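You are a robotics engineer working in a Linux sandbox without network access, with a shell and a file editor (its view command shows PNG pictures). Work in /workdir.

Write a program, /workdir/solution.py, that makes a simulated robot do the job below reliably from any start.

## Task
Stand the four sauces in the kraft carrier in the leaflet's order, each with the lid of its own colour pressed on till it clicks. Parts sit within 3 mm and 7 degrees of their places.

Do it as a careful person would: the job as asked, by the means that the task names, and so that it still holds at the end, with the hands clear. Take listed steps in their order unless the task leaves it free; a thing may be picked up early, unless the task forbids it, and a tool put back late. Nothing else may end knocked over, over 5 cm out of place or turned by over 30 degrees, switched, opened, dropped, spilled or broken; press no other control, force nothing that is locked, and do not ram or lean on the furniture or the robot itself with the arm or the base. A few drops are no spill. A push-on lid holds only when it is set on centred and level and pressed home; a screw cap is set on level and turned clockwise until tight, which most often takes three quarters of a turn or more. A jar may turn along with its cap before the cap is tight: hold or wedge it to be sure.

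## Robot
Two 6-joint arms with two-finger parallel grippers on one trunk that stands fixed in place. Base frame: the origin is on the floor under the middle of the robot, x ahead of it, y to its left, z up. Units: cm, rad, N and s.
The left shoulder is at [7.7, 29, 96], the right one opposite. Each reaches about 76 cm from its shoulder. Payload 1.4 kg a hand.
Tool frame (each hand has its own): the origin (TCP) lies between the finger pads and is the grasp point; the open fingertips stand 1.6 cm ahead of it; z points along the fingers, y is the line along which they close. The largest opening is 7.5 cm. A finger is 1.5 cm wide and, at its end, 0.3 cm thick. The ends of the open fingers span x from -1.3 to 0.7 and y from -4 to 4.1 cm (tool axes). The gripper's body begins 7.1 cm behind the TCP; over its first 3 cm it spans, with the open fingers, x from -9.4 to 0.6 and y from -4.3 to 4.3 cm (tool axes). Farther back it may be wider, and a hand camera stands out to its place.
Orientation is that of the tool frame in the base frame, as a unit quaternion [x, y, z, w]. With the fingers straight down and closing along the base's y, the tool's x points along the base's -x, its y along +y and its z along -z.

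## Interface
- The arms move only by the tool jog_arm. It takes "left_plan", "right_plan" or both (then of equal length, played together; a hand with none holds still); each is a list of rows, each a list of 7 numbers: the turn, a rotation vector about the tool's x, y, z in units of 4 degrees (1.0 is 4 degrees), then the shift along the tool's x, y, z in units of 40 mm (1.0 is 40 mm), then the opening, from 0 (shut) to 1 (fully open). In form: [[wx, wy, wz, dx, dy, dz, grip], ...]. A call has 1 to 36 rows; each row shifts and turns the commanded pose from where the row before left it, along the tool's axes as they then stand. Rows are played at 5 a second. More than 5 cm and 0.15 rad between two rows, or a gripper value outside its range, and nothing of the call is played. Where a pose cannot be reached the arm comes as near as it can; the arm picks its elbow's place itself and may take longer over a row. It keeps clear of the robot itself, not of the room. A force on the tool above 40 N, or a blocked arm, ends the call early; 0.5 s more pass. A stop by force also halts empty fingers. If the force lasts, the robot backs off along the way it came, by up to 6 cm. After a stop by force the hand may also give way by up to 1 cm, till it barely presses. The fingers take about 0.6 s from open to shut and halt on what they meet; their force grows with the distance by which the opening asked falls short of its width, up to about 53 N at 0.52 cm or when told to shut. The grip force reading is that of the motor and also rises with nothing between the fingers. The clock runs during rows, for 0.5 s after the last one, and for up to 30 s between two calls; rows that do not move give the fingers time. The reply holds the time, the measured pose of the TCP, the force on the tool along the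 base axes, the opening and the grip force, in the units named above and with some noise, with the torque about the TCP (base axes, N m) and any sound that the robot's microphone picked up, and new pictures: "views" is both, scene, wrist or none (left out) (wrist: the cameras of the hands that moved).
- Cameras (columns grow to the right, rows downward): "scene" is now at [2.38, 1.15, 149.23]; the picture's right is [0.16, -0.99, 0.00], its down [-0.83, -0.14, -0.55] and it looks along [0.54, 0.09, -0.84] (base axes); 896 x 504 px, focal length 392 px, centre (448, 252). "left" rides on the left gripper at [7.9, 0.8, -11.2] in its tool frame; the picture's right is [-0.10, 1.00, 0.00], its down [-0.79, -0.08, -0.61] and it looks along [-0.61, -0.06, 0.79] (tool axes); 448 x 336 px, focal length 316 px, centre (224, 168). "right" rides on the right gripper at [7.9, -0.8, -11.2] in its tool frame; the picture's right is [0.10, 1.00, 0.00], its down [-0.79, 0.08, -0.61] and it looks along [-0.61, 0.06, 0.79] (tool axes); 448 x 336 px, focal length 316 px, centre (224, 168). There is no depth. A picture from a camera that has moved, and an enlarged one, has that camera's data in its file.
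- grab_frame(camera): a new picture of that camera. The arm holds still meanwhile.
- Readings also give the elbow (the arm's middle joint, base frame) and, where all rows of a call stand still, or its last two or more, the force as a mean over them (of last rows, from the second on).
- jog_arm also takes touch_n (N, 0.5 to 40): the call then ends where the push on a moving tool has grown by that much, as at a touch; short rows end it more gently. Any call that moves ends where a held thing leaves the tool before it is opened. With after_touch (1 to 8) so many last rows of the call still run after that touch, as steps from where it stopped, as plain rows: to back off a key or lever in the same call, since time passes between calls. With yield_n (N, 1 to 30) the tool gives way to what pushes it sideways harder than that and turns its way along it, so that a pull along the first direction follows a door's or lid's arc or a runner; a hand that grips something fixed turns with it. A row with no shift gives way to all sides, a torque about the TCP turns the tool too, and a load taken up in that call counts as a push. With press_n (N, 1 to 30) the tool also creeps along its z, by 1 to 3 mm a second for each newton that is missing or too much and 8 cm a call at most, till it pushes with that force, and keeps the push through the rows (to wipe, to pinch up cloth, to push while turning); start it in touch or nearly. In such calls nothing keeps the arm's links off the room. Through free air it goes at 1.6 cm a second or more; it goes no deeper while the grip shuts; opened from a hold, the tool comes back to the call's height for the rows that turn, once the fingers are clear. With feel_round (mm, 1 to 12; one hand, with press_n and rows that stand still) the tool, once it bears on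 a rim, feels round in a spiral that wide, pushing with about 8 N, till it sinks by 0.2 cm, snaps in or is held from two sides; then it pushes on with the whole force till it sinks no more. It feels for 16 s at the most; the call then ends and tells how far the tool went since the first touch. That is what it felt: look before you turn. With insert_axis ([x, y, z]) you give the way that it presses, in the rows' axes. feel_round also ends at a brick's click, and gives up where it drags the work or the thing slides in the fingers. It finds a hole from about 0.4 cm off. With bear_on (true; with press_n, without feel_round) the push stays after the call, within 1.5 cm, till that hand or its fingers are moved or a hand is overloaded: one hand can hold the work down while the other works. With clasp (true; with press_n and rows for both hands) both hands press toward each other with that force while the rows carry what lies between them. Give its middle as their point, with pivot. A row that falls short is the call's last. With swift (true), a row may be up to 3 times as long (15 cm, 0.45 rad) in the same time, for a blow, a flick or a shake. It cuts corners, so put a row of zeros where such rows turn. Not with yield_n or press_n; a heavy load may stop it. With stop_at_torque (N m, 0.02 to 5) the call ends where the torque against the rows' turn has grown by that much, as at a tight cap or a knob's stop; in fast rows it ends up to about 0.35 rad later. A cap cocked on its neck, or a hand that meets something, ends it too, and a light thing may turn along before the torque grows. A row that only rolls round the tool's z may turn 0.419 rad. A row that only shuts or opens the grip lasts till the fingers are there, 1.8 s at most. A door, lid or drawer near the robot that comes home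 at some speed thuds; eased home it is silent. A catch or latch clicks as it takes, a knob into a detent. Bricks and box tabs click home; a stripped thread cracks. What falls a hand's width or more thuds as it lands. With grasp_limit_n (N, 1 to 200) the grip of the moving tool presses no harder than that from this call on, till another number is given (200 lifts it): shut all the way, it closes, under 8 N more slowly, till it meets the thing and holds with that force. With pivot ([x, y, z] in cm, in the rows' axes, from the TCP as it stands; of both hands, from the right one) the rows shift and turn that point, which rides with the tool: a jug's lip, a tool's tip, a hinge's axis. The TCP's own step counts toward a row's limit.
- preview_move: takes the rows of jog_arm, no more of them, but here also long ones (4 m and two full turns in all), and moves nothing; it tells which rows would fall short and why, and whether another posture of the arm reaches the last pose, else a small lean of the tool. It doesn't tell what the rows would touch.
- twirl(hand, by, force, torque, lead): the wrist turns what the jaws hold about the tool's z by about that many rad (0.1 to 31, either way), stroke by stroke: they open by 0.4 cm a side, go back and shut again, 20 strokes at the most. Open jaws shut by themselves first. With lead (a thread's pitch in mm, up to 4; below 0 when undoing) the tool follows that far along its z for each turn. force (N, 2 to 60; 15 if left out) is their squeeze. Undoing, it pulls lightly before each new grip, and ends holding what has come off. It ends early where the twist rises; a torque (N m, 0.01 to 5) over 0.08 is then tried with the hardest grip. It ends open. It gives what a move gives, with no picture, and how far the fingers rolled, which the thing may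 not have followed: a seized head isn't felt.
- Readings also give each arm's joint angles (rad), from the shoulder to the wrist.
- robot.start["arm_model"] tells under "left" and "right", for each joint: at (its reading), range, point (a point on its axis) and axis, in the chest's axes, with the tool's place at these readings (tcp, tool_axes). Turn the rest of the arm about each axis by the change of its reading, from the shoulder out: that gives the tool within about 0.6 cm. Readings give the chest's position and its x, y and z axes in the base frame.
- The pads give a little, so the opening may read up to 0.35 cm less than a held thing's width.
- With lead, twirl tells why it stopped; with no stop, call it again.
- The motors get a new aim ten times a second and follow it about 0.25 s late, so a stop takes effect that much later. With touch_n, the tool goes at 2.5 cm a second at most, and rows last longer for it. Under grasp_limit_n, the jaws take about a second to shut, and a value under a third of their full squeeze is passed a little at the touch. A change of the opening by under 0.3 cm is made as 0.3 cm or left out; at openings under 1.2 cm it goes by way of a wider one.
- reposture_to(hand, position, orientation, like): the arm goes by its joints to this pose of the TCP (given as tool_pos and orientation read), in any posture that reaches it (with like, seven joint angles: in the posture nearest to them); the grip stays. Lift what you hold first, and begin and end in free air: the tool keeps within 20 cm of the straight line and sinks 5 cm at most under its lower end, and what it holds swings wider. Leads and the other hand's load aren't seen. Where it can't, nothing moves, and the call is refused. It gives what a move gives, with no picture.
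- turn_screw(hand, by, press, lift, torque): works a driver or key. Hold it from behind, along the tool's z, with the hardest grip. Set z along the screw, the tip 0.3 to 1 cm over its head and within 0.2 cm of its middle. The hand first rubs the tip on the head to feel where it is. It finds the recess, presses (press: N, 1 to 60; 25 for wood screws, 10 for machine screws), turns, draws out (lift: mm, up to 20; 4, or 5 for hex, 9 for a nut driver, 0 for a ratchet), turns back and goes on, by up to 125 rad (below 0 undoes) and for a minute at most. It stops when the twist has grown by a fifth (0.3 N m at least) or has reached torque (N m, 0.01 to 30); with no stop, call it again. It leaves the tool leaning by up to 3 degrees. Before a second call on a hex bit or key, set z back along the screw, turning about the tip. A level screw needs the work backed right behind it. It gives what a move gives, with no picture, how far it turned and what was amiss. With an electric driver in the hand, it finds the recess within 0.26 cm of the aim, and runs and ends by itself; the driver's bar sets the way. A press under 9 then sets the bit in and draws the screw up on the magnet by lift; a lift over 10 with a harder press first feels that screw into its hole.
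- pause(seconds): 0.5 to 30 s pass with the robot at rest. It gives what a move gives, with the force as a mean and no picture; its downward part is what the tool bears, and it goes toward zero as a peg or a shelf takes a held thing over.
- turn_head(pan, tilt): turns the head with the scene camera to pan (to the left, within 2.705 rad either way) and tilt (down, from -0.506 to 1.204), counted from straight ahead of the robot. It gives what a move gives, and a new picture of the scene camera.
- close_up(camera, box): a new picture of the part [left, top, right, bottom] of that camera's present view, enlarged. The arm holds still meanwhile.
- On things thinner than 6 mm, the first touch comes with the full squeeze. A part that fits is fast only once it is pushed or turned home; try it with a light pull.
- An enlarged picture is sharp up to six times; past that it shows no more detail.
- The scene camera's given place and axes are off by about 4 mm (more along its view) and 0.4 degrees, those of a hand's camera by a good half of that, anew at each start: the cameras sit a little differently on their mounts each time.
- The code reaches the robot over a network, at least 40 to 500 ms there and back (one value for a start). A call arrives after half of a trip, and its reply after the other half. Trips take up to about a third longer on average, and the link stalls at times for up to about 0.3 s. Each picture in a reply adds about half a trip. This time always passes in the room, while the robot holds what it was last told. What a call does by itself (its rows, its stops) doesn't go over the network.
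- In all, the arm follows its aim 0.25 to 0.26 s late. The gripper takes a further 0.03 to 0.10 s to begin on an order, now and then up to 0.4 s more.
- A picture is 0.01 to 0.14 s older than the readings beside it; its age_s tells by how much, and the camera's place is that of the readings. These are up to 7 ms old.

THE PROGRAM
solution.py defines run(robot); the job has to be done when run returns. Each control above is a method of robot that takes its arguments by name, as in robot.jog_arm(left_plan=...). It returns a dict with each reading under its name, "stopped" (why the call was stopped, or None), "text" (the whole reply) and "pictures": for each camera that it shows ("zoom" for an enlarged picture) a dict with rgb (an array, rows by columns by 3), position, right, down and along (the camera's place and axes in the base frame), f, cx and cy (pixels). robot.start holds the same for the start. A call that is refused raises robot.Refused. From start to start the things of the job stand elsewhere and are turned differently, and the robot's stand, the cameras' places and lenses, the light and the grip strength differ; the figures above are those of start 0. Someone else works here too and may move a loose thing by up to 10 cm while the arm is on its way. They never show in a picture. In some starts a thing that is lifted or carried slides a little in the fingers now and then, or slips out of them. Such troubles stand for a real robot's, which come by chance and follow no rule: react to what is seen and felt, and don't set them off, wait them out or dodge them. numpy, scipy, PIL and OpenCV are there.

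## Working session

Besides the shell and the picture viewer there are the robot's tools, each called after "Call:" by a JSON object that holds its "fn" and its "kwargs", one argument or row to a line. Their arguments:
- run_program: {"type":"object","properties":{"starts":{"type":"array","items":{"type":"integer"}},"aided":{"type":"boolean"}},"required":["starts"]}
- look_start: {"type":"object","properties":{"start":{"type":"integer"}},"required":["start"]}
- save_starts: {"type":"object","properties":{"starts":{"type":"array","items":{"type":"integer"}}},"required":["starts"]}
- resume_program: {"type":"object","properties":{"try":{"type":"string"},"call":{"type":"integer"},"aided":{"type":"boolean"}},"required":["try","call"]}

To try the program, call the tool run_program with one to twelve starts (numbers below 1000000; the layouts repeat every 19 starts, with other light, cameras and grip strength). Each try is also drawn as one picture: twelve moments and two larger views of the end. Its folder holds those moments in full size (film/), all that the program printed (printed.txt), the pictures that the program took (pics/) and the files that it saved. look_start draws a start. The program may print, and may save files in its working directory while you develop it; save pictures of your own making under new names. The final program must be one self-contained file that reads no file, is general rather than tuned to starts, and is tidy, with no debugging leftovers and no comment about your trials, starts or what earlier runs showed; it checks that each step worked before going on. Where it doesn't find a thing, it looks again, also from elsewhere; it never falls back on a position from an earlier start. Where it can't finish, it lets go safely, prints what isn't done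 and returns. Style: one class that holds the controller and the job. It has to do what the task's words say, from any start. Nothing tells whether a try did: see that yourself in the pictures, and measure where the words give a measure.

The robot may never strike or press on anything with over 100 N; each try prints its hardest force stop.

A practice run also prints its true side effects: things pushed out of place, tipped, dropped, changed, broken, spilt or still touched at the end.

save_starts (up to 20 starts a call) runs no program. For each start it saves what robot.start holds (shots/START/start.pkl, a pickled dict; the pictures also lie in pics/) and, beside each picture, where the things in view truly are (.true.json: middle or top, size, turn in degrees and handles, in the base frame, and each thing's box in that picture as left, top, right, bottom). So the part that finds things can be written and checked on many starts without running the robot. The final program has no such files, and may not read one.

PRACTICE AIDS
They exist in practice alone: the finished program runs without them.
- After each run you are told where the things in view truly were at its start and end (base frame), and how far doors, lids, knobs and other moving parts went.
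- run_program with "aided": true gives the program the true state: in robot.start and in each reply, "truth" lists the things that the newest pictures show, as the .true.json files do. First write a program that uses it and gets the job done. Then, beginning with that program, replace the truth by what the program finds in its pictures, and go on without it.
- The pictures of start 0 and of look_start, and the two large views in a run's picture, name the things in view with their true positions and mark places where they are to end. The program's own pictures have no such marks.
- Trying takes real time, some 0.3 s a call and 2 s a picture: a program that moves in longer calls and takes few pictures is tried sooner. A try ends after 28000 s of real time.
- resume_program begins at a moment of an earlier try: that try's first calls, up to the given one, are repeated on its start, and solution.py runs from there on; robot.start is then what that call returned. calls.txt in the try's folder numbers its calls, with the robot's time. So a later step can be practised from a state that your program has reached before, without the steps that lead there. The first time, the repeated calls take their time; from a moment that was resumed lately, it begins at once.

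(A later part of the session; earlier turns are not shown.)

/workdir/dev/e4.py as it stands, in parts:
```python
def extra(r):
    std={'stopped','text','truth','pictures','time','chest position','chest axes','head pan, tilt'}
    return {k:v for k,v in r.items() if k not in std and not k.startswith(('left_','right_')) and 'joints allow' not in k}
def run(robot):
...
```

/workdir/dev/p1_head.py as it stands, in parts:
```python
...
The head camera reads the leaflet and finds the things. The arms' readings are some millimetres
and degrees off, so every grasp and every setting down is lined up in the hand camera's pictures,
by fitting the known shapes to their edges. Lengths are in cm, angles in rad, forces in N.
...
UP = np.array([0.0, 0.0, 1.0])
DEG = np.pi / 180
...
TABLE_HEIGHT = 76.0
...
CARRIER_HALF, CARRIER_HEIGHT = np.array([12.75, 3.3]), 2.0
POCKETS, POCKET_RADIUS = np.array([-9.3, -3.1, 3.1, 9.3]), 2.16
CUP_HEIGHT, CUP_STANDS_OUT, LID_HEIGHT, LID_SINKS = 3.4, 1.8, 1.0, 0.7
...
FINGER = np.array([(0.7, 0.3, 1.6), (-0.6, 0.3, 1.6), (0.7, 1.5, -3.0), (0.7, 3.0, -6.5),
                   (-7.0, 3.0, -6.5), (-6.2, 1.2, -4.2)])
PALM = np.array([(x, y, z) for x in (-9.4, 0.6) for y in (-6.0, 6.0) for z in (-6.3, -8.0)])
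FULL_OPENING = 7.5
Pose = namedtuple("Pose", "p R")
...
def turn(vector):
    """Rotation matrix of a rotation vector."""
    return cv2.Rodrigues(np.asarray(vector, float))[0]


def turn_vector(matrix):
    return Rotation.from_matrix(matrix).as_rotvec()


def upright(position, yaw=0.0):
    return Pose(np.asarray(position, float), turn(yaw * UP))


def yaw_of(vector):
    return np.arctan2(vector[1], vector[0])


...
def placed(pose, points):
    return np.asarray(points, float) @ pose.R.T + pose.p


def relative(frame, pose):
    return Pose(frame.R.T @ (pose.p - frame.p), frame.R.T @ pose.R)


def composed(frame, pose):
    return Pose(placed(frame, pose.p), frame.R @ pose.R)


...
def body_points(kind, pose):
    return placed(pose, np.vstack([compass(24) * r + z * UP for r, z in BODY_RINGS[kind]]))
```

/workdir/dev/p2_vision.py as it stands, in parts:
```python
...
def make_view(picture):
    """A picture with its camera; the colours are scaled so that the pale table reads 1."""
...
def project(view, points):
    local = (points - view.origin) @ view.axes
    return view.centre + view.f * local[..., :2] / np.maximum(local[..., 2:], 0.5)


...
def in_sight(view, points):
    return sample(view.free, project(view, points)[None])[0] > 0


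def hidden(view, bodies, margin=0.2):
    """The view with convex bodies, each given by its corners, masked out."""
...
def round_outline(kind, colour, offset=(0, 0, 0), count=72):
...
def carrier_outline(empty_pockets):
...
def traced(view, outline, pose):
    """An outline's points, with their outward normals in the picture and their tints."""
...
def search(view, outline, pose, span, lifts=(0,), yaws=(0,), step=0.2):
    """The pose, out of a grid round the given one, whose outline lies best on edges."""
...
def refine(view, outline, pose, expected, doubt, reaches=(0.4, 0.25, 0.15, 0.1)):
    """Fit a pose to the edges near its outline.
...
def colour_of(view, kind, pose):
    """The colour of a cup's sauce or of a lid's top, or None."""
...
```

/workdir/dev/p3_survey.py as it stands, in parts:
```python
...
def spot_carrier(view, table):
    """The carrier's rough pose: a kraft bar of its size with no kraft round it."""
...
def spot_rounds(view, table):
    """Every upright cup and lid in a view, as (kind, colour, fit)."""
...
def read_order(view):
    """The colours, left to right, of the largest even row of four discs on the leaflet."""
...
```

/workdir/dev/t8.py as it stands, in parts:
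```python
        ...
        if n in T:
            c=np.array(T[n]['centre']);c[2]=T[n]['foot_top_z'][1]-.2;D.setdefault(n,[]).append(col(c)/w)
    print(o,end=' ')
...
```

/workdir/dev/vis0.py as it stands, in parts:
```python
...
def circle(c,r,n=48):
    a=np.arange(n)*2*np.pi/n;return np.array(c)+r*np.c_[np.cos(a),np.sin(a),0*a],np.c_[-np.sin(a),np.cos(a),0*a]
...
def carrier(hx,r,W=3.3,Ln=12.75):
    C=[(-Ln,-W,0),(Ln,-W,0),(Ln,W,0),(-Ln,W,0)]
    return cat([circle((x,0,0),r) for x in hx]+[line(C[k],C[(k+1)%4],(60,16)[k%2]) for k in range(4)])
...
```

```bash
cd /workdir/dev; cat > p4_arm.py <<'E'

# ---------------------------------------------------------------- the arm's model

JOINTS = [0, 1, 3, 4, 5, 6]
Chain = namedtuple("Chain", "rest low high points axes tool")


def make_chain(start, hand):
    model = start["arm_model"][hand]
    chest = Pose(np.array(start["chest position"]), np.array(start["chest axes"]).T)
    rest, limits, points, axes = (np.array(model[key])[JOINTS]
                                  for key in ("at", "range", "point", "axis"))
    axes = axes / np.linalg.norm(axes, axis=1, keepdims=True)
    tool = Pose(np.array(model["tcp"]),
                Rotation.from_matrix(np.array(model["tool_axes"]).T).as_matrix())
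    margin = np.array([0.1, 0.1, 0.25, 0.12, 0.15, 0.12])
    return Chain(rest, limits[:, 0] + margin, limits[:, 1] - margin, placed(chest, points),
                 axes @ chest.R.T, composed(chest, tool))


def forward(chain, angles):
    """The tool's pose, and how it moves and turns with each joint."""
    link, points, axes = upright([0, 0, 0]), [], []
    for point, axis, angle in zip(chain.points, chain.axes, angles - chain.rest):
        point, axis = placed(link, point), link.R @ axis
        R = turn(axis * angle)
        link = Pose(R @ (link.p - point) + point, R @ link.R)
        points.append(point)
        axes.append(axis)
    tool = composed(link, chain.tool)
    return tool, np.vstack([np.cross(axes, tool.p - points).T, np.transpose(axes)])


def inverse(chain, goal, angles):
    """Joint angles near the given ones that put the tool at the goal, or None."""
    scale = np.array([1, 1, 1, 20, 20, 20])
    for _ in range(30):
        tool, jacobian = forward(chain, angles)
        miss = np.r_[goal.p - tool.p, turn_vector(goal.R @ tool.R.T)] * scale
        if np.linalg.norm(miss) < 0.002:
            return angles
        jacobian = jacobian * scale[:, None]
        change = np.linalg.solve(jacobian.T @ jacobian + 0.3 * np.eye(6), jacobian.T @ miss)
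        angles = angles + change * min(1, 0.3 / np.abs(change).max())
        angles[2] = max(angles[2], 0.1)
    return None


def tool_axes(heading, lean):
    """Fingers down and closing level, their tips leaning toward the heading, away from the camera."""
    return turn(heading * UP) @ turn([0, np.pi - lean, 0])

E
cat > p5_job.py <<'E'

# ---------------------------------------------------------------- the job

HANDS = ("left", "right")
SIDE = {"left": 1, "right": -1}
HAND_FOR = {"cup": "left", "lid": "right"}
FRICTION = np.array([0.008, 0.033, 0.013, 0.021, 0.017, 0.016])
BACKLASH = np.array([0.0034, 0.002, 0.001, 0.001, 0.0027, 0.002])
STIFFNESS = np.array([80.0, 80.0, 80.0, 10.0, 10.0, 10.0]) * 100


class Mishap(Exception):
    """A step did not go as it should."""


class SauceJob:
    def __init__(self, robot):
        self.robot, self.state = robot, robot.start
        self.chain = {hand: make_chain(robot.start, hand) for hand in HANDS}
        self.mount = {}
        for hand in HANDS:
            view = make_view(robot.start["pictures"][hand])
            self.mount[hand] = relative(self.reading(hand), Pose(view.origin, view.axes))
        self.aim = {hand: self.reading(hand) for hand in HANDS}
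        self.links = {hand: self.motors(hand) for hand in HANDS}
        self.misreading = {hand: np.zeros(6) for hand in HANDS}
        self.lead = {hand: np.array([-FRICTION, FRICTION]) for hand in HANDS}
        self.opening = {hand: FULL_OPENING for hand in HANDS}
        self.held = {hand: None for hand in HANDS}
        self.table, self.order, self.carrier = TABLE_HEIGHT, None, None
        self.things, self.seated = {}, {}

    # ------------------------------------------------------------ readings

    def call(self, control, **arguments):
        reply = getattr(self.robot, control)(**arguments)
        if "left_tool_pos" in reply:
            self.state = reply
            for hand in HANDS:
                motors = self.motors(hand)
                self.links[hand] = np.clip(self.links[hand], motors - BACKLASH, motors + BACKLASH)
        return reply

    def reading(self, hand):
        return Pose(np.array(self.state[hand + "_tool_pos"]),
                    Rotation.from_quat(self.state[hand + "_orientation"]).as_matrix())

    def motors(self, hand):
        angles = np.array(self.state[hand + "_joint angles"])[JOINTS]
        tool, jacobian = forward(self.chain[hand], angles)
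        return angles + np.linalg.pinv(jacobian[:3]) @ (self.reading(hand).p - tool.p)

    def angles(self, hand):
        return self.links[hand] + self.misreading[hand]

    def tool(self, hand):
        """The tool's true pose, as far as the pictures have shown it."""
        return forward(self.chain[hand], self.angles(hand))[0]

    def width(self, hand):
        return self.state[hand + "_grip_width"]

    # ------------------------------------------------------------ moving

    def play(self, hand, commands, rests=1, **options):
        """Send joint commands as rows of the tool's motion."""
        grip, rows = self.opening[hand] / FULL_OPENING, []
        for angles in commands:
            aim, goal = self.aim[hand], forward(self.chain[hand], angles)[0]
            spin, shift = turn_vector(aim.R.T @ goal.R), goal.p - aim.p
            count = int(max(np.linalg.norm(spin) / 0.14, np.linalg.norm(shift) / 4.8)) + 1
            for k in range(count):
                axes = aim.R @ turn(spin * k / count)
                rows.append([*(spin / count / (4 * DEG)), *(shift @ axes / count / 4), grip])
            self.aim[hand] = goal
        rows = np.array(rows + [[0] * 6 + [grip]] * rests).tolist()
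        for k in range(0, len(rows), 36):
            reply = self.call("jog_arm", **{hand + "_plan": rows[k:k + 36]}, **options)
            if reply["stopped"] or "out of reach" in reply["text"]:
                self.aim[hand] = self.reading(hand)
                raise Mishap(reply["stopped"] or "the arm fell short")
        return reply

    def command(self, hand):
        return inverse(self.chain[hand], self.aim[hand], self.motors(hand))

    def drive(self, hand, path, learn=True, **options):
        """Lead the joints along a path of true angles.

        A joint only moves once its command is ahead of it by its friction and backlash, so each
        command leads by that much. The leads are learnt from where the joints come to rest.
        """
        low, high = self.lead[hand] + [-BACKLASH, BACKLASH]
        links, start = self.links[hand], self.links[hand]
        lead, commands = np.clip(self.command(hand) - links, low, high), []
        for angles in path:
            step = angles - self.misreading[hand] - links
            lead = np.clip(lead + step * (high - low) / 0.003, low, high)
            if not commands:
                commands.append(links + lead)
            links = links + step
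            commands.append(links + lead)
        reply = self.play(hand, commands, **options)
        if learn:
            lag = commands[-1] - self.motors(hand)
            for row, limit in enumerate((low, high)):
                moved = (lead == limit) & (np.abs(self.links[hand] - start) > 0.002)
                self.lead[hand][row] += 0.35 * moved * (lag - self.lead[hand][row])
        return reply

    def move(self, hand, *goals, speed=14.0, **options):
        """Move the tool through poses along straight lines."""
        pose, angles, path = self.tool(hand), self.angles(hand), []
        for goal in goals:
            spin, shift = turn_vector(goal.R @ pose.R.T), goal.p - pose.p
            seconds = max(np.linalg.norm(shift) / speed, np.linalg.norm(spin) / 0.45)
            for part in (1 - np.cos(np.linspace(0, np.pi, int(5 * seconds) + 3)[1:])) / 2:
                between = Pose(pose.p + part * shift, turn(part * spin) @ pose.R)
                angles = inverse(self.chain[hand], between, angles)
                if angles is None:
                    raise Mishap("a pose is out of reach")
                path.append(angles)
            pose = goal
        return self.drive(hand, path, **options)

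    def nudge(self, hand, point, goal, tolerance):
        """Bring a point of the tool over a goal with the wrist, whose joints move most finely."""
        for _ in range(5):
            tool, jacobian = forward(self.chain[hand], self.angles(hand))
            miss = (goal - placed(tool, point))[:2]
            if np.linalg.norm(miss) < tolerance:
                break
            levers = jacobian[:3, 3:5] + np.cross(jacobian[3:, 3:5].T, tool.R @ point).T
            change = np.zeros(6)
            change[3:5] = np.clip(np.linalg.solve(levers[:2], miss), -0.04, 0.04)
            self.drive(hand, [self.angles(hand) + change * part for part in (0.5, 1)])

    def grip(self, hand, opening, force=None):
        self.opening[hand] = opening
        return self.play(hand, [], rests=4, **({"grasp_limit_n": force} if force else {}))

    def park(self, hand):
        tool, side = self.tool(hand), SIDE[hand]
        heading = yaw_of(-tool.R[:, 0])
        clear = Pose(np.r_[tool.p[:2], max(tool.p[2], self.table + 12)], tool.R)
        self.move(hand, clear, Pose(np.array([25.0, 40 * side, self.table + 23]),
                                    tool_axes(0, 0)), speed=18)

    def reaches(self, hand, goal):
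        chain = self.chain[hand]
        guess = np.r_[yaw_of(goal.p - chain.points[0]) * chain.axes[0, 2], 0.6, 1.4, 0.9, 1.57, 0]
        angles = inverse(chain, goal, guess)
        return (angles is not None and np.all(angles - self.misreading[hand] > chain.low)
                and np.all(angles - self.misreading[hand] < chain.high))

    # ------------------------------------------------------------ looking

    def head_view(self, low, high):
        """An enlarged view of the head camera on a box of space."""
        pixels = project(self.head, np.array(list(itertools.product(*zip(low, high)))))
        size = self.head.rgb.shape[1::-1]
        box = np.clip([pixels.min(axis=0), pixels.max(axis=0)], 0, size).astype(int)
        reply = self.call("close_up", camera="scene", box=box.ravel().tolist())
        return make_view(reply["pictures"]["zoom"])

    def hand_view(self, hand, zoom_on=None, zoom=1.6):
        """A view of a hand's camera from where it truly is, with the hand masked out."""
        tool = self.tool(hand)
        camera = composed(tool, self.mount[hand])
        if zoom_on is None:
            picture = self.call("grab_frame", camera=hand)["pictures"][hand]
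        else:
            whole = make_view(self.robot.start["pictures"][hand])
            size = np.array(whole.rgb.shape[1::-1])
            middle = project(whole._replace(origin=camera.p, axes=camera.R), zoom_on)
            corner = np.clip(middle - size / zoom / 2, 0, size - size / zoom)
            box = np.r_[corner, corner + size / zoom].astype(int).tolist()
            picture = self.call("close_up", camera=hand, box=box)["pictures"]["zoom"]
        view = make_view(picture)._replace(origin=camera.p, axes=camera.R)
        inner = np.array([0, self.width(hand) / 2, 0])
        finger = np.vstack([FINGER + inner, FINGER * [1, 0, 1] + inner])
        parts = [placed(tool, part) for part in (finger, finger * [1, -1, 1], PALM)]
        return hidden(view, parts, 0.15)

    def take_bearings(self, hand, view, seen, known):
        """Correct the tool's pose so that a thing it sees lies where it is known to."""
        spin = known.R @ seen.R.T
        tool = self.tool(hand)
        angles = inverse(self.chain[hand], Pose(known.p + spin @ (tool.p - seen.p), spin @ tool.R),
                         self.angles(hand))
        if angles is None:
            raise Mishap("the picture does not agree with the arm's readings")
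        self.misreading[hand] = angles - self.links[hand]
        return view._replace(origin=known.p + spin @ (view.origin - seen.p), axes=spin @ view.axes)

    def survey(self):
        reply = self.call("turn_head", pan=0.0, tilt=0.95)
        self.head = make_view(reply["pictures"]["scene"])
        self.order = read_order(self.head_view([72, -22, self.table], [90, 32, self.table + 26]))
        rough = spot_carrier(self.head, self.table)
        view = self.head_view(rough.p - [15, 15, 2], rough.p + [15, 15, 2])
        outline = carrier_outline(range(4))
        rough = search(view, outline, rough, 1.0, yaws=np.array([-3, 0, 3]) * DEG)
        fit = refine(view, outline, rough, rough, (2, 1.5, 0.1 * DEG, 0.2), (0.6, 0.4, 0.2, 0.1))
        yaw = yaw_of(fit.pose.R[:, 0])
        self.carrier = upright(fit.pose.p, yaw + np.pi * (np.sin(yaw) > 0))
        self.table = self.carrier.p[2] - CARRIER_HEIGHT
        for y in ((-8, 48), (-56, 0)):
            view = self.head_view([22, y[0], self.table], [68, y[1], self.table + 4])
            for kind, colour, fit in spot_rounds(view, self.table):
                self.things[kind, colour] = upright(fit.pose.p)

    def sight_round(self, hand, kind, colour, span=0.6, zoom=True):
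        known = self.things[kind, colour]
        view = self.hand_view(hand, known.p if zoom else None)
        outline = round_outline(kind, colour)
        rough = search(view, outline, known, span, (-span / 3, 0, span / 3))
        fit = refine(view, outline, rough, known, (3, 2, 4 * DEG if span > 1 else 1 * DEG, 0.001))
        self.note("round", view, outline, fit, known)
        if fit.share < 0.5 or colour_of(view, kind, fit.pose) != colour:
            raise Mishap(f"the {colour} {kind} is not where it was")
        self.take_bearings(hand, view, fit.pose, known)

    def sight_held(self, hand, view):
        kind, colour, grasp = self.held[hand]
        known = composed(self.tool(hand), grasp)
        outline = round_outline(kind, colour)
        rough = search(view, outline, known, 0.4, (-0.4, -0.2, 0, 0.2))
        fit = refine(view, outline, rough, known, (0.5, 0.5, 3 * DEG, 0.001))
        self.note("held", view, outline, fit, known)
        if fit.share < 0.4:
            raise Mishap(f"the {colour} {kind} is not in the fingers")
        self.held[hand] = kind, colour, relative(self.tool(hand), fit.pose)
        return hidden(view, [body_points(kind, fit.pose)], 0.1)

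    def seat(self, kind, pocket):
        height = CUP_STANDS_OUT - LID_SINKS * (kind == "lid")
        return composed(self.carrier, upright([POCKETS[pocket], 0, height]))

    def sight_carrier(self, hand, view, span=0.4):
        bodies = [body_points(kind, self.seat(kind, k)) for k, kind in self.seated.items()]
        outline = carrier_outline([k for k in range(4) if k not in self.seated])
        clear = hidden(view, bodies)
        wide = span > 1
        rough = search(clear, outline, self.carrier, span, (-span / 3, 0, span / 3),
                       np.array([-3, 0, 3] if wide else [0]) * DEG)
        fit = refine(clear, outline, rough, self.carrier,
                     (2, 2, 4 * DEG, 5 * DEG) if wide else (0.3, 0.3, 1 * DEG, 2 * DEG))
        self.note("carrier", clear, outline, fit, self.carrier)
        if fit.share < 0.4:
            raise Mishap("the carrier is not where it was")
        return self.take_bearings(hand, view, fit.pose, self.carrier)

    def note(self, *details):
        pass

    # ------------------------------------------------------------ handling

    def heading_to(self, hand, point):
        return yaw_of(point - self.chain[hand].points[0])

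    def pick(self, hand, kind, colour, lean, force):
        thing = self.things[kind, colour]
        R = tool_axes(self.heading_to(hand, thing.p), lean)
        tips = -1.3 if kind == "cup" else 0.0
        at = lambda rise: Pose(thing.p + (tips + rise + 0.65 * np.sin(lean)) * UP
                               - R @ [0.05, 0, 1.6], R)
        self.opening[hand] = FULL_OPENING
        tool = self.tool(hand)
        high = Pose(np.r_[tool.p[:2], max(tool.p[2], self.table + 11)], tool.R)
        self.move(hand, high, at(9 if kind == "cup" else 9), at(6), rests=2)
        self.sight_round(hand, kind, colour, 2.0, zoom=False)
        self.move(hand, at(2.2), speed=8, rests=2)
        self.sight_round(hand, kind, colour)
        self.move(hand, at(0), speed=4, rests=2)
        self.sight_round(hand, kind, colour)
        self.held[hand] = kind, colour, relative(self.tool(hand), thing)
        print("in hand", self.held[hand][2].p, "wanted", relative(at(0), thing).p)
        self.grip(hand, 0, force)
        self.sight_held(hand, self.hand_view(hand, thing.p))
        self.move(hand, at(7), speed=8, rests=2)

    def over_seat(self, hand, seat, R, rise):
        return Pose(seat.p + rise * UP - R @ self.held[hand][2].p, R)

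    def look_to_place(self, hand, seat, span=0.4):
        view = self.hand_view(hand, seat.p if span < 1 else None, 1.4)
        view = self.sight_held(hand, view)
        return self.sight_carrier(hand, view, span)

    def place_cup(self, hand, pocket, lean):
        seat = self.seat("cup", pocket)
        R = tool_axes(self.heading_to(hand, seat.p), lean)
        self.move(hand, self.over_seat(hand, seat, R, 7), rests=2)
        self.look_to_place(hand, seat, 2.0)
        self.move(hand, self.over_seat(hand, seat, R, 2.5), speed=6, rests=2)
        self.look_to_place(hand, seat)
        self.nudge(hand, self.held[hand][2].p, seat.p, 0.07)
        self.move(hand, self.over_seat(hand, seat, R, -0.2), speed=2.5, rests=2, learn=False)
        self.look_to_place(hand, seat)
        print("cup off", placed(self.tool(hand), self.held[hand][2].p) - seat.p)
        rise = self.over_seat(hand, seat, R, 7)
        self.grip(hand, 6.2)
        self.held[hand], self.seated[pocket] = None, "cup"
        self.move(hand, rise, speed=8, rests=2)
        self.hand_view(hand)

    def place_lid(self, hand, pocket, lean, error=(0, 0)):
        seat = self.seat("lid", pocket)
        R = tool_axes(self.heading_to(hand, seat.p), lean)
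        colour = self.held[hand][1]
        self.move(hand, self.over_seat(hand, seat, R, 6), rests=2)
        self.look_to_place(hand, seat, 2.0)
        for rise in (3.0, 1.5):
            self.move(hand, self.over_seat(hand, seat, R, rise), speed=5, rests=2)
            view = self.look_to_place(hand, seat)
            cup, outline = self.seat("cup", pocket), round_outline("cup", colour)
            fit = refine(view, outline, cup, cup, (0.2, 0.03, 0.5 * DEG, 0.001))
            self.note("cup", view, outline, fit, cup)
            seat = Pose(np.r_[fit.pose.p[:2] + error, seat.p[2]], seat.R)
        self.nudge(hand, self.held[hand][2].p, seat.p, 0.05)
        self.move(hand, self.over_seat(hand, seat, R, 0.2), speed=2, rests=2, learn=False)
        self.look_to_place(hand, seat)
        print("lid off", placed(self.tool(hand), self.held[hand][2].p) - seat.p)
        self.press(hand, seat)
        self.look_to_place(hand, seat)
        print("lid off", placed(self.tool(hand), self.held[hand][2].p) - seat.p)
        rise = self.over_seat(hand, seat, R, 7)
        self.grip(hand, 6.4)
        self.held[hand], self.seated[pocket] = None, "lid"
        self.move(hand, rise, speed=8, rests=2)
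        self.hand_view(hand)

    def press(self, hand, seat):
        start = self.command(hand)
        jacobian = forward(self.chain[hand], self.angles(hand))[1]
        give = -jacobian[2] / STIFFNESS
        done = 0
        for force in (3, 6, 9, 12, 16, 20, 24, 28):
            reply = self.play(hand, [start + give * f for f in np.linspace(done, force, 3)[1:]])
            done = force
            print("press", force, reply[hand + "_ft_force"],
                  placed(self.tool(hand), self.held[hand][2].p) - seat.p)
            if "click" in reply["text"]:
                break
        self.play(hand, [start + give * f for f in np.linspace(done, 0, 4)[1:]])

E
cat > dev_tail.py <<'E'

# ---------------------------------------------------------------- dev harness
import pickle, traceback
np.set_printoptions(precision=2, suppress=True, linewidth=170)
STD = {'stopped', 'text', 'truth', 'pictures', 'time', 'chest position', 'chest axes', 'head pan, tilt'}
class Dev(SauceJob):
    def __init__(self, robot):
        self.log = []; self.T = {t['name']: t for t in robot.start.get('truth') or []}; self.n = 0; self.k = 0; self.sheet = []
        super().__init__(robot)
    def call(self, control, **a):
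        r = super().call(control, **a); self.n += 1
        for t in r.get('truth') or []: self.T[t['name']] = t
        ex = {k: v for k, v in r.items() if k not in STD and not k.startswith(('left_', 'right_')) and 'joints allow' not in k and 'times; it' not in k}
        if ex or r.get('stopped'): print('  !!', self.n, control, r.get('stopped'), ex)
        self.log.append((control, a, r))
        return r
    def drive(self, hand, path, **o):
        r = super().drive(hand, path, **o)
        if VERBOSE: print(f'   drive {self.n}', 'dq', np.round(1000 * (self.angles(hand) - path[-1])).astype(int), 'dp', self.tool(hand).p - forward(self.chain[hand], path[-1])[0].p)
        return r
    def note(self, what, view, outline, fit, known):
        self.k += 1
        print(f' [{self.k}] {what} c{self.n} share {fit.share:.2f} seen {fit.seen:.2f} dp', fit.pose.p - known.p, 'dw', turn_vector(fit.pose.R @ known.R.T) / DEG)
        im = np.clip(view.rgb * 190, 0, 255).astype(np.uint8)
        im[cv2.morphologyEx(view.free, cv2.MORPH_GRADIENT, np.ones((2, 2))) > 0] = (60, 60, 255)
        P = traced(view, outline, fit.pose)[0]
        for u in project(view, P[in_sight(view, P)]): cv2.circle(im, tuple(np.round(u).astype(int).tolist()), 1, (0, 255, 255), -1)
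        cv2.putText(im, f'{self.k} {what} {fit.share:.2f}', (4, 16), 0, 0.55, (255, 0, 255), 2)
        cv2.imwrite(f'fit{self.k:03d}.jpg', im[..., ::-1])
    def true(self, *words):
        for n, t in self.T.items():
            if all(w in n for w in words): print('   TRUE', n, t['centre'], 'yaw', t['yaw'], 'tilt', t['tilt'], t['foot_top_z'])
    def save(self): pickle.dump((self.robot.start, self.log), open('log.pkl', 'wb'))
E
cat > e5.py <<'E'
VERBOSE = True
def run(robot):
    j = Dev(robot)
    try:
        for h in HANDS: j.park(h)
        j.survey()
        print(j.order, j.table, j.carrier.p, {k: v.p for k, v in j.things.items()})
        k = int(np.argmin([j.seat('cup', k).p[0] for k in range(4)]))
        j.pick('left', 'cup', 'yellow', 12 * DEG, 8); j.true('yellow', 'portion')
        j.place_cup('left', k, 12 * DEG); j.true('yellow', 'portion'); j.true('carrier')
        j.park('left')
        j.pick('right', 'lid', 'yellow', 12 * DEG, 15); j.true('yellow', 'lid')
        j.place_lid('right', k, 12 * DEG); j.true('yellow'); j.true('carrier')
    except Exception: traceback.print_exc(file=__import__('sys').stdout)
    j.save()
E
cat > build.sh <<'E'
#!/bin/bash
cd /workdir/dev; cat p1_head.py p2_vision.py p3_survey.py p4_arm.py p5_job.py > core.py
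if [ -n "$1" ]; then cat core.py dev_tail.py $1 > ../solution.py; else cp core.py ../solution.py; fi
python3 -m py_compile ../solution.py
E
cat > sheet.py <<'E'
import sys,glob
from PIL import Image
run=sys.argv[1];ids=[]
for a in sys.argv[2:]:
    ids+=range(int(a.split('-')[0]),int(a.split('-')[-1])+1)
ims=[Image.open(f'/workdir/runs/{run}/fit{k:03d}.jpg').resize((448,336)) for k in ids if glob.glob(f'/workdir/runs/{run}/fit{k:03d}.jpg')]
n=min(4,len(ims));W=Image.new('RGB',(448*n,336*((len(ims)+n-1)//n)))
for k,i in enumerate(ims):W.paste(i,((k%n)*448,(k//n)*336))
W.save('/workdir/pics/a.png')
E
chmod +x build.sh; ./build.sh e5.py
```

```text
(no output)
```

Call:
{"fn": "run_program", "kwargs": {
  "starts": [6],
  "aided": true
}}

```text
start 6: the program ran to its end; ended at 95 s after 66 calls; force stops 0; side effects: none; picture: runs/008_start6/film.png
truly, at the start (base frame, cm): kraft cup carrier middle [46.6, -6.6, 77.0], turned 161.0 degrees; red chilli sauce portion middle [48.8, 14.0, 78.1], turned -90.0 degrees; yellow mustard sauce portion middle [40.8, 14.0, 78.1], turned -90.0 degrees; green herb sauce portion middle [51.3, 23.9, 78.1], turned 102.0 degrees; black soy sauce portion middle [40.8, 22.0, 78.1], turned -90.0 degrees; red sauce lid middle [55.3, -31.9, 76.9], turned -99.0 degrees; yellow sauce lid middle [46.2, -38.6, 76.9], turned -99.0 degrees; green sauce lid middle [54.1, -39.8, 76.9], turned -99.0 degrees; black sauce lid middle [47.4, -30.7, 76.9], turned -99.0 degrees; scalloped lunch box right front flap middle [32.2, -68.7, 89.9], turned to 82.6 degrees (shut 0.0, open 90.0); scalloped lunch box front wall middle [41.3, -65.2, 91.3], turned to 71.9 degrees (shut 0.0, open 90.0); scalloped lunch box right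 wall middle [31.5, -72.9, 84.5], turned to 69.4 degrees (shut 0.0, open 90.0); scalloped lunch box left front flap middle [50.6, -67.9, 90.0], turned to 82.5 degrees (shut 0.0, open 90.0); white cup tray middle [44.8, 18.0, 76.4], turned -90.0 degrees; grey lid tray middle [50.7, -35.3, 76.4], turned -99.0 degrees; scalloped lunch box left wall middle [51.8, -72.1, 84.5], turned to 69.0 degrees (shut 0.0, open 90.0)
truly, at the end (base frame, cm): kraft cup carrier middle [46.3, -6.2, 77.0], turned 161.0 degrees; red chilli sauce portion middle [48.8, 14.0, 78.1], turned -90.0 degrees; yellow mustard sauce portion middle [37.6, -3.2, 78.0], turned -113.0 degrees; green herb sauce portion middle [51.3, 23.9, 78.1], turned 102.0 degrees; black soy sauce portion middle [40.8, 22.0, 78.1], turned -90.0 degrees; red sauce lid middle [55.3, -31.9, 76.9], turned -99.0 degrees; yellow sauce lid middle [37.6, -3.2, 79.4], turned -41.0 degrees; green sauce lid middle [54.1, -39.8, 76.9], turned -99.0 degrees; black sauce lid middle [47.4, -30.7, 76.9], turned -99.0 degrees; white cup tray middle [44.8, 18.0, 76.4], turned -90.0 degrees; grey lid tray middle [50.7, -35.3, 76.4], turned -99.0 degrees
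truly, parts that move: scalloped lunch box right front flap turns from 0 (shut) to 90 (open) degrees: 82.6 at the start, 82.6 to 82.6 on the way, 82.6 at the end; scalloped lunch box front wall turns from 0 (shut) to 90 (open) degrees: 71.9 at the start, 71.9 to 71.9 on the way, 71.9 at the end; scalloped lunch box right wall turns from 0 (shut) to 90 (open) degrees: 69.4 at the start, 69.4 to 69.4 on the way, 69.4 at the end; scalloped lunch box left front flap turns from 0 (shut) to 90 (open) degrees: 82.5 at the start, 82.5 to 82.5 on the way, 82.5 at the end; scalloped lunch box left wall turns from 0 (shut) to 90 (open) degrees: 69 at the start, 69 to 69 on the way, 69 at the end
0.76 dp [-0.03 -0.09  0.09] dw [0.19 0.48 0.  ]
   drive 40 dq [ 2 11  3 10  2 -2] dp [-0.43  0.15 -0.49]
   TRUE yellow sauce lid [45.7, -38.7, 83.1] yaw -98.0 tilt 1 [82.5, 83.6]
   drive 41 dq [ 2  0 17 -2  1 -4] dp [-0.41 -0.26 -0.41]
  !! 42 grab_frame None {'taken': ''}
 [15] held c42 share 0.71 seen 0.76 dp [ 0.02  0.03 -0.04] dw [ 0.33 -0.45 -0.  ]
 [16] carrier c42 share 0.71 seen 0.76 dp [-0.28  1.49 -0.04] dw [0.48 1.16 2.64]
   drive 43 dq [-1  0 -1 -6  2 -4] dp [0.2  0.04 0.03]
 [17] held c44 share 0.58 seen 0.76 dp [-0.02 -0.02  0.03] dw [0.09 0.46 0.  ]
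 [18] carrier c44 share 0.77 seen 0.40 dp [0.02 0.13 0.16] dw [ 0.27  0.13 -0.16]
 [19] cup c44 share 0.06 seen 0.47 dp [-0.   -0.02 -0.  ] dw [-0.   -0.01  0.  ]
   drive 45 dq [ 1  3  3 -3  3 -1] dp [-0.04 -0.06 -0.19]
 [20] held c46 share 0.78 seen 0.76 dp [-0.01 -0.01  0.01] dw [-0.26 -0.    0.  ]
 [21] carrier c46 share 0.75 seen 0.36 dp [ 0.02  0.06 -0.  ] dw [ 0.05 -0.1   0.1 ]
 [22] cup c46 share 0.00 seen 0.00 dp [0. 0. 0.] dw [0. 0. 0.]
   drive 47 dq [ 0  0  4 -2 -2  0] dp [-0.1  -0.04 -0.1 ]
   drive 48 dq [ 1  1  0  4 -2  2] dp [-0.13 -0.02 -0.03]
   drive 49 dq [ 0  0  0  3 -3  0] dp [-0.08  0.   -0.  ]
   drive 50 dq [ 0  1  0  2 -3  0] dp [-0.09  0.   -0.03]
   drive 51 dq [ 0  0  0  0 -3  0] dp [-0.05  0.02 -0.01]
   drive 52 dq [ 2  4  3 -2  2  2] dp [-0.12 -0.04 -0.21]
 [23] held c53 share 0.98 seen 0.76 dp [-0.01 -0.    0.01] dw [-0.27 -0.07  0.  ]
 [24] carrier c53 share 0.76 seen 0.33 dp [-0.06  0.04 -0.03] dw [ 0.   -0.08  0.02]
lid off [-0.07 -0.09  0.04]
press 3 [-1.0, -1.4, 5.6] [-0.09 -0.11 -0.05]
press 6 [-1.1, -1.8, 9.0] [-0.11 -0.11 -0.1 ]
press 9 [0.3, 0.8, 11.8] [-0.13 -0.12 -0.17]
press 12 [-0.1, -1.4, 14.1] [-0.15 -0.14 -0.25]
  !! 58 jog_arm None {'heard': 'snap'}
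press 16 [-1.2, -2.1, 18.9] [-0.19 -0.16 -0.39]
press 20 [1.5, 1.4, 21.8] [-0.27 -0.24 -0.5 ]
press 24 [0.3, 1.5, 19.8] [-0.4  -0.3  -1.43]
press 28 [1.8, 0.6, 24.0] [-0.57 -0.39 -1.58]
 [25] held c63 share 0.98 seen 0.67 dp [0.12 0.1  0.92] dw [ 1.31 -1.11  0.  ]
 [26] carrier c63 share 0.66 seen 0.28 dp [-0.36 -0.02 -0.02] dw [0.09 0.03 0.13]
lid off [ 0.18 -0.08 -0.31]
   drive 65 dq [-2  4  0 -2 -1 -2] dp [ 0.03 -0.04 -0.16]
  !! 66 grab_frame None {'taken': ''}
   TRUE yellow mustard sauce portion [37.6, -3.2, 78.0] yaw -113.0 tilt 0 [76.3, 79.7]
   TRUE yellow sauce lid [37.6, -3.2, 79.4] yaw -41.0 tilt 0 [78.9, 79.9]
   TRUE kraft cup carrier [46.3, -6.2, 77.0] yaw 161.0 tilt 0 [76.0, 78.0]
```

```bash
cd /workdir; ls dev runs; cat dev/build.sh; cat dev/p1_head.py
```

```text
dev:
base0.py
build.sh
core.py
dev_tail.py
e1.py
e2.py
e3.py
e4.py
e5.py
kin.py
p1_head.py
p2_vision.py
p3_survey.py
p4_arm.py
p5_job.py
sheet.py
t1.py
t2.py
t3.py
t4.py
t5.py
t6.py
t7.py
t8.py
t9.py
vis0.py

runs:
002_start6
003_start6
004_start6
005_start6
006_start11
006_start6
007_start6
008_start6
#!/bin/bash
cd /workdir/dev; cat p1_head.py p2_vision.py p3_survey.py p4_arm.py p5_job.py > core.py
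if [ -n "$1" ]; then cat core.py dev_tail.py $1 > ../solution.py; else cp core.py ../solution.py; fi
python3 -m py_compile ../solution.py
"""Stand four sauce cups in the kraft carrier in the leaflet's order and press their lids on.

The head camera reads the leaflet and finds the things. The arms' readings are some millimetres
and degrees off, so every grasp and every setting down is lined up in the hand camera's pictures,
by fitting the known shapes to their edges. Lengths are in cm, angles in rad, forces in N.
"""
import itertools
from collections import namedtuple

import cv2
import numpy as np
from scipy.ndimage import gaussian_filter1d, maximum_filter
from scipy.spatial.transform import Rotation

UP = np.array([0.0, 0.0, 1.0])
DEG = np.pi / 180

# The things. A cup's origin is the middle of its rim, a lid's the middle of its lower edge and
# the carrier's the middle of its top face. Rings are (radius, height).
TABLE_HEIGHT = 76.0
TRAY_HALF, TRAY_FLOOR, TRAY_RIM = 9.0, 0.4, 0.8
CARRIER_HALF, CARRIER_HEIGHT = np.array([12.75, 3.3]), 2.0
POCKETS, POCKET_RADIUS = np.array([-9.3, -3.1, 3.1, 9.3]), 2.16
CUP_HEIGHT, CUP_STANDS_OUT, LID_HEIGHT, LID_SINKS = 3.4, 1.8, 1.0, 0.7
EDGE_RINGS = {"cup": [(2.1, -0.22), (2.15, 0.0)], "lid": [(2.5, 0.0), (2.5, 0.92), (2.42, 1.0)]}
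BODY_RINGS = {"cup": [(1.8, -CUP_HEIGHT), (2.3, 0.0)], "lid": [(2.5, 0.0), (2.5, LID_HEIGHT)]}
COLOURS = ("red", "yellow", "green", "black")
TINTS = {"red": (1.0, -0.6, -0.4), "yellow": (0.4, 0.4, -0.9), "green": (-0.5, 1.0, -0.7),
         "black": (-0.33, -0.34, -0.33), "kraft": (1.1, 0.0, -1.0)}

# The hand, in tool axes: a finger's corners as (x, thickness, z), and the body's front face.
FINGER = np.array([(0.7, 0.3, 1.6), (-0.6, 0.3, 1.6), (0.7, 1.5, -3.0), (0.7, 3.0, -6.5),
                   (-7.0, 3.0, -6.5), (-6.2, 1.2, -4.2)])
PALM = np.array([(x, y, z) for x in (-9.4, 0.6) for y in (-6.0, 6.0) for z in (-6.3, -8.0)])
FULL_OPENING = 7.5

Pose = namedtuple("Pose", "p R")
View = namedtuple("View", "rgb origin axes f centre free")
Fit = namedtuple("Fit", "pose share seen")


# ---------------------------------------------------------------- geometry

def turn(vector):
    """Rotation matrix of a rotation vector."""
    return cv2.Rodrigues(np.asarray(vector, float))[0]


def turn_vector(matrix):
    return Rotation.from_matrix(matrix).as_rotvec()


def upright(position, yaw=0.0):
    return Pose(np.asarray(position, float), turn(yaw * UP))


def yaw_of(vector):
    return np.arctan2(vector[1], vector[0])


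def wrapped(angle, period=2 * np.pi):
    return (angle + period / 2) % period - period / 2


def lean_of(R):
    return np.arccos(np.clip(R[2, 2], -1, 1))


def placed(pose, points):
    return np.asarray(points, float) @ pose.R.T + pose.p


def relative(frame, pose):
    return Pose(frame.R.T @ (pose.p - frame.p), frame.R.T @ pose.R)


def composed(frame, pose):
    return Pose(placed(frame, pose.p), frame.R @ pose.R)


def compass(count):
    angles = np.arange(count) * 2 * np.pi / count
    return np.c_[np.cos(angles), np.sin(angles), np.zeros(count)]


def rectangle(half):
    return np.array([(-1, -1, 0), (1, -1, 0), (1, 1, 0), (-1, 1, 0)]) * [*half, 0]


def body_points(kind, pose):
    return placed(pose, np.vstack([compass(24) * r + z * UP for r, z in BODY_RINGS[kind]]))
```

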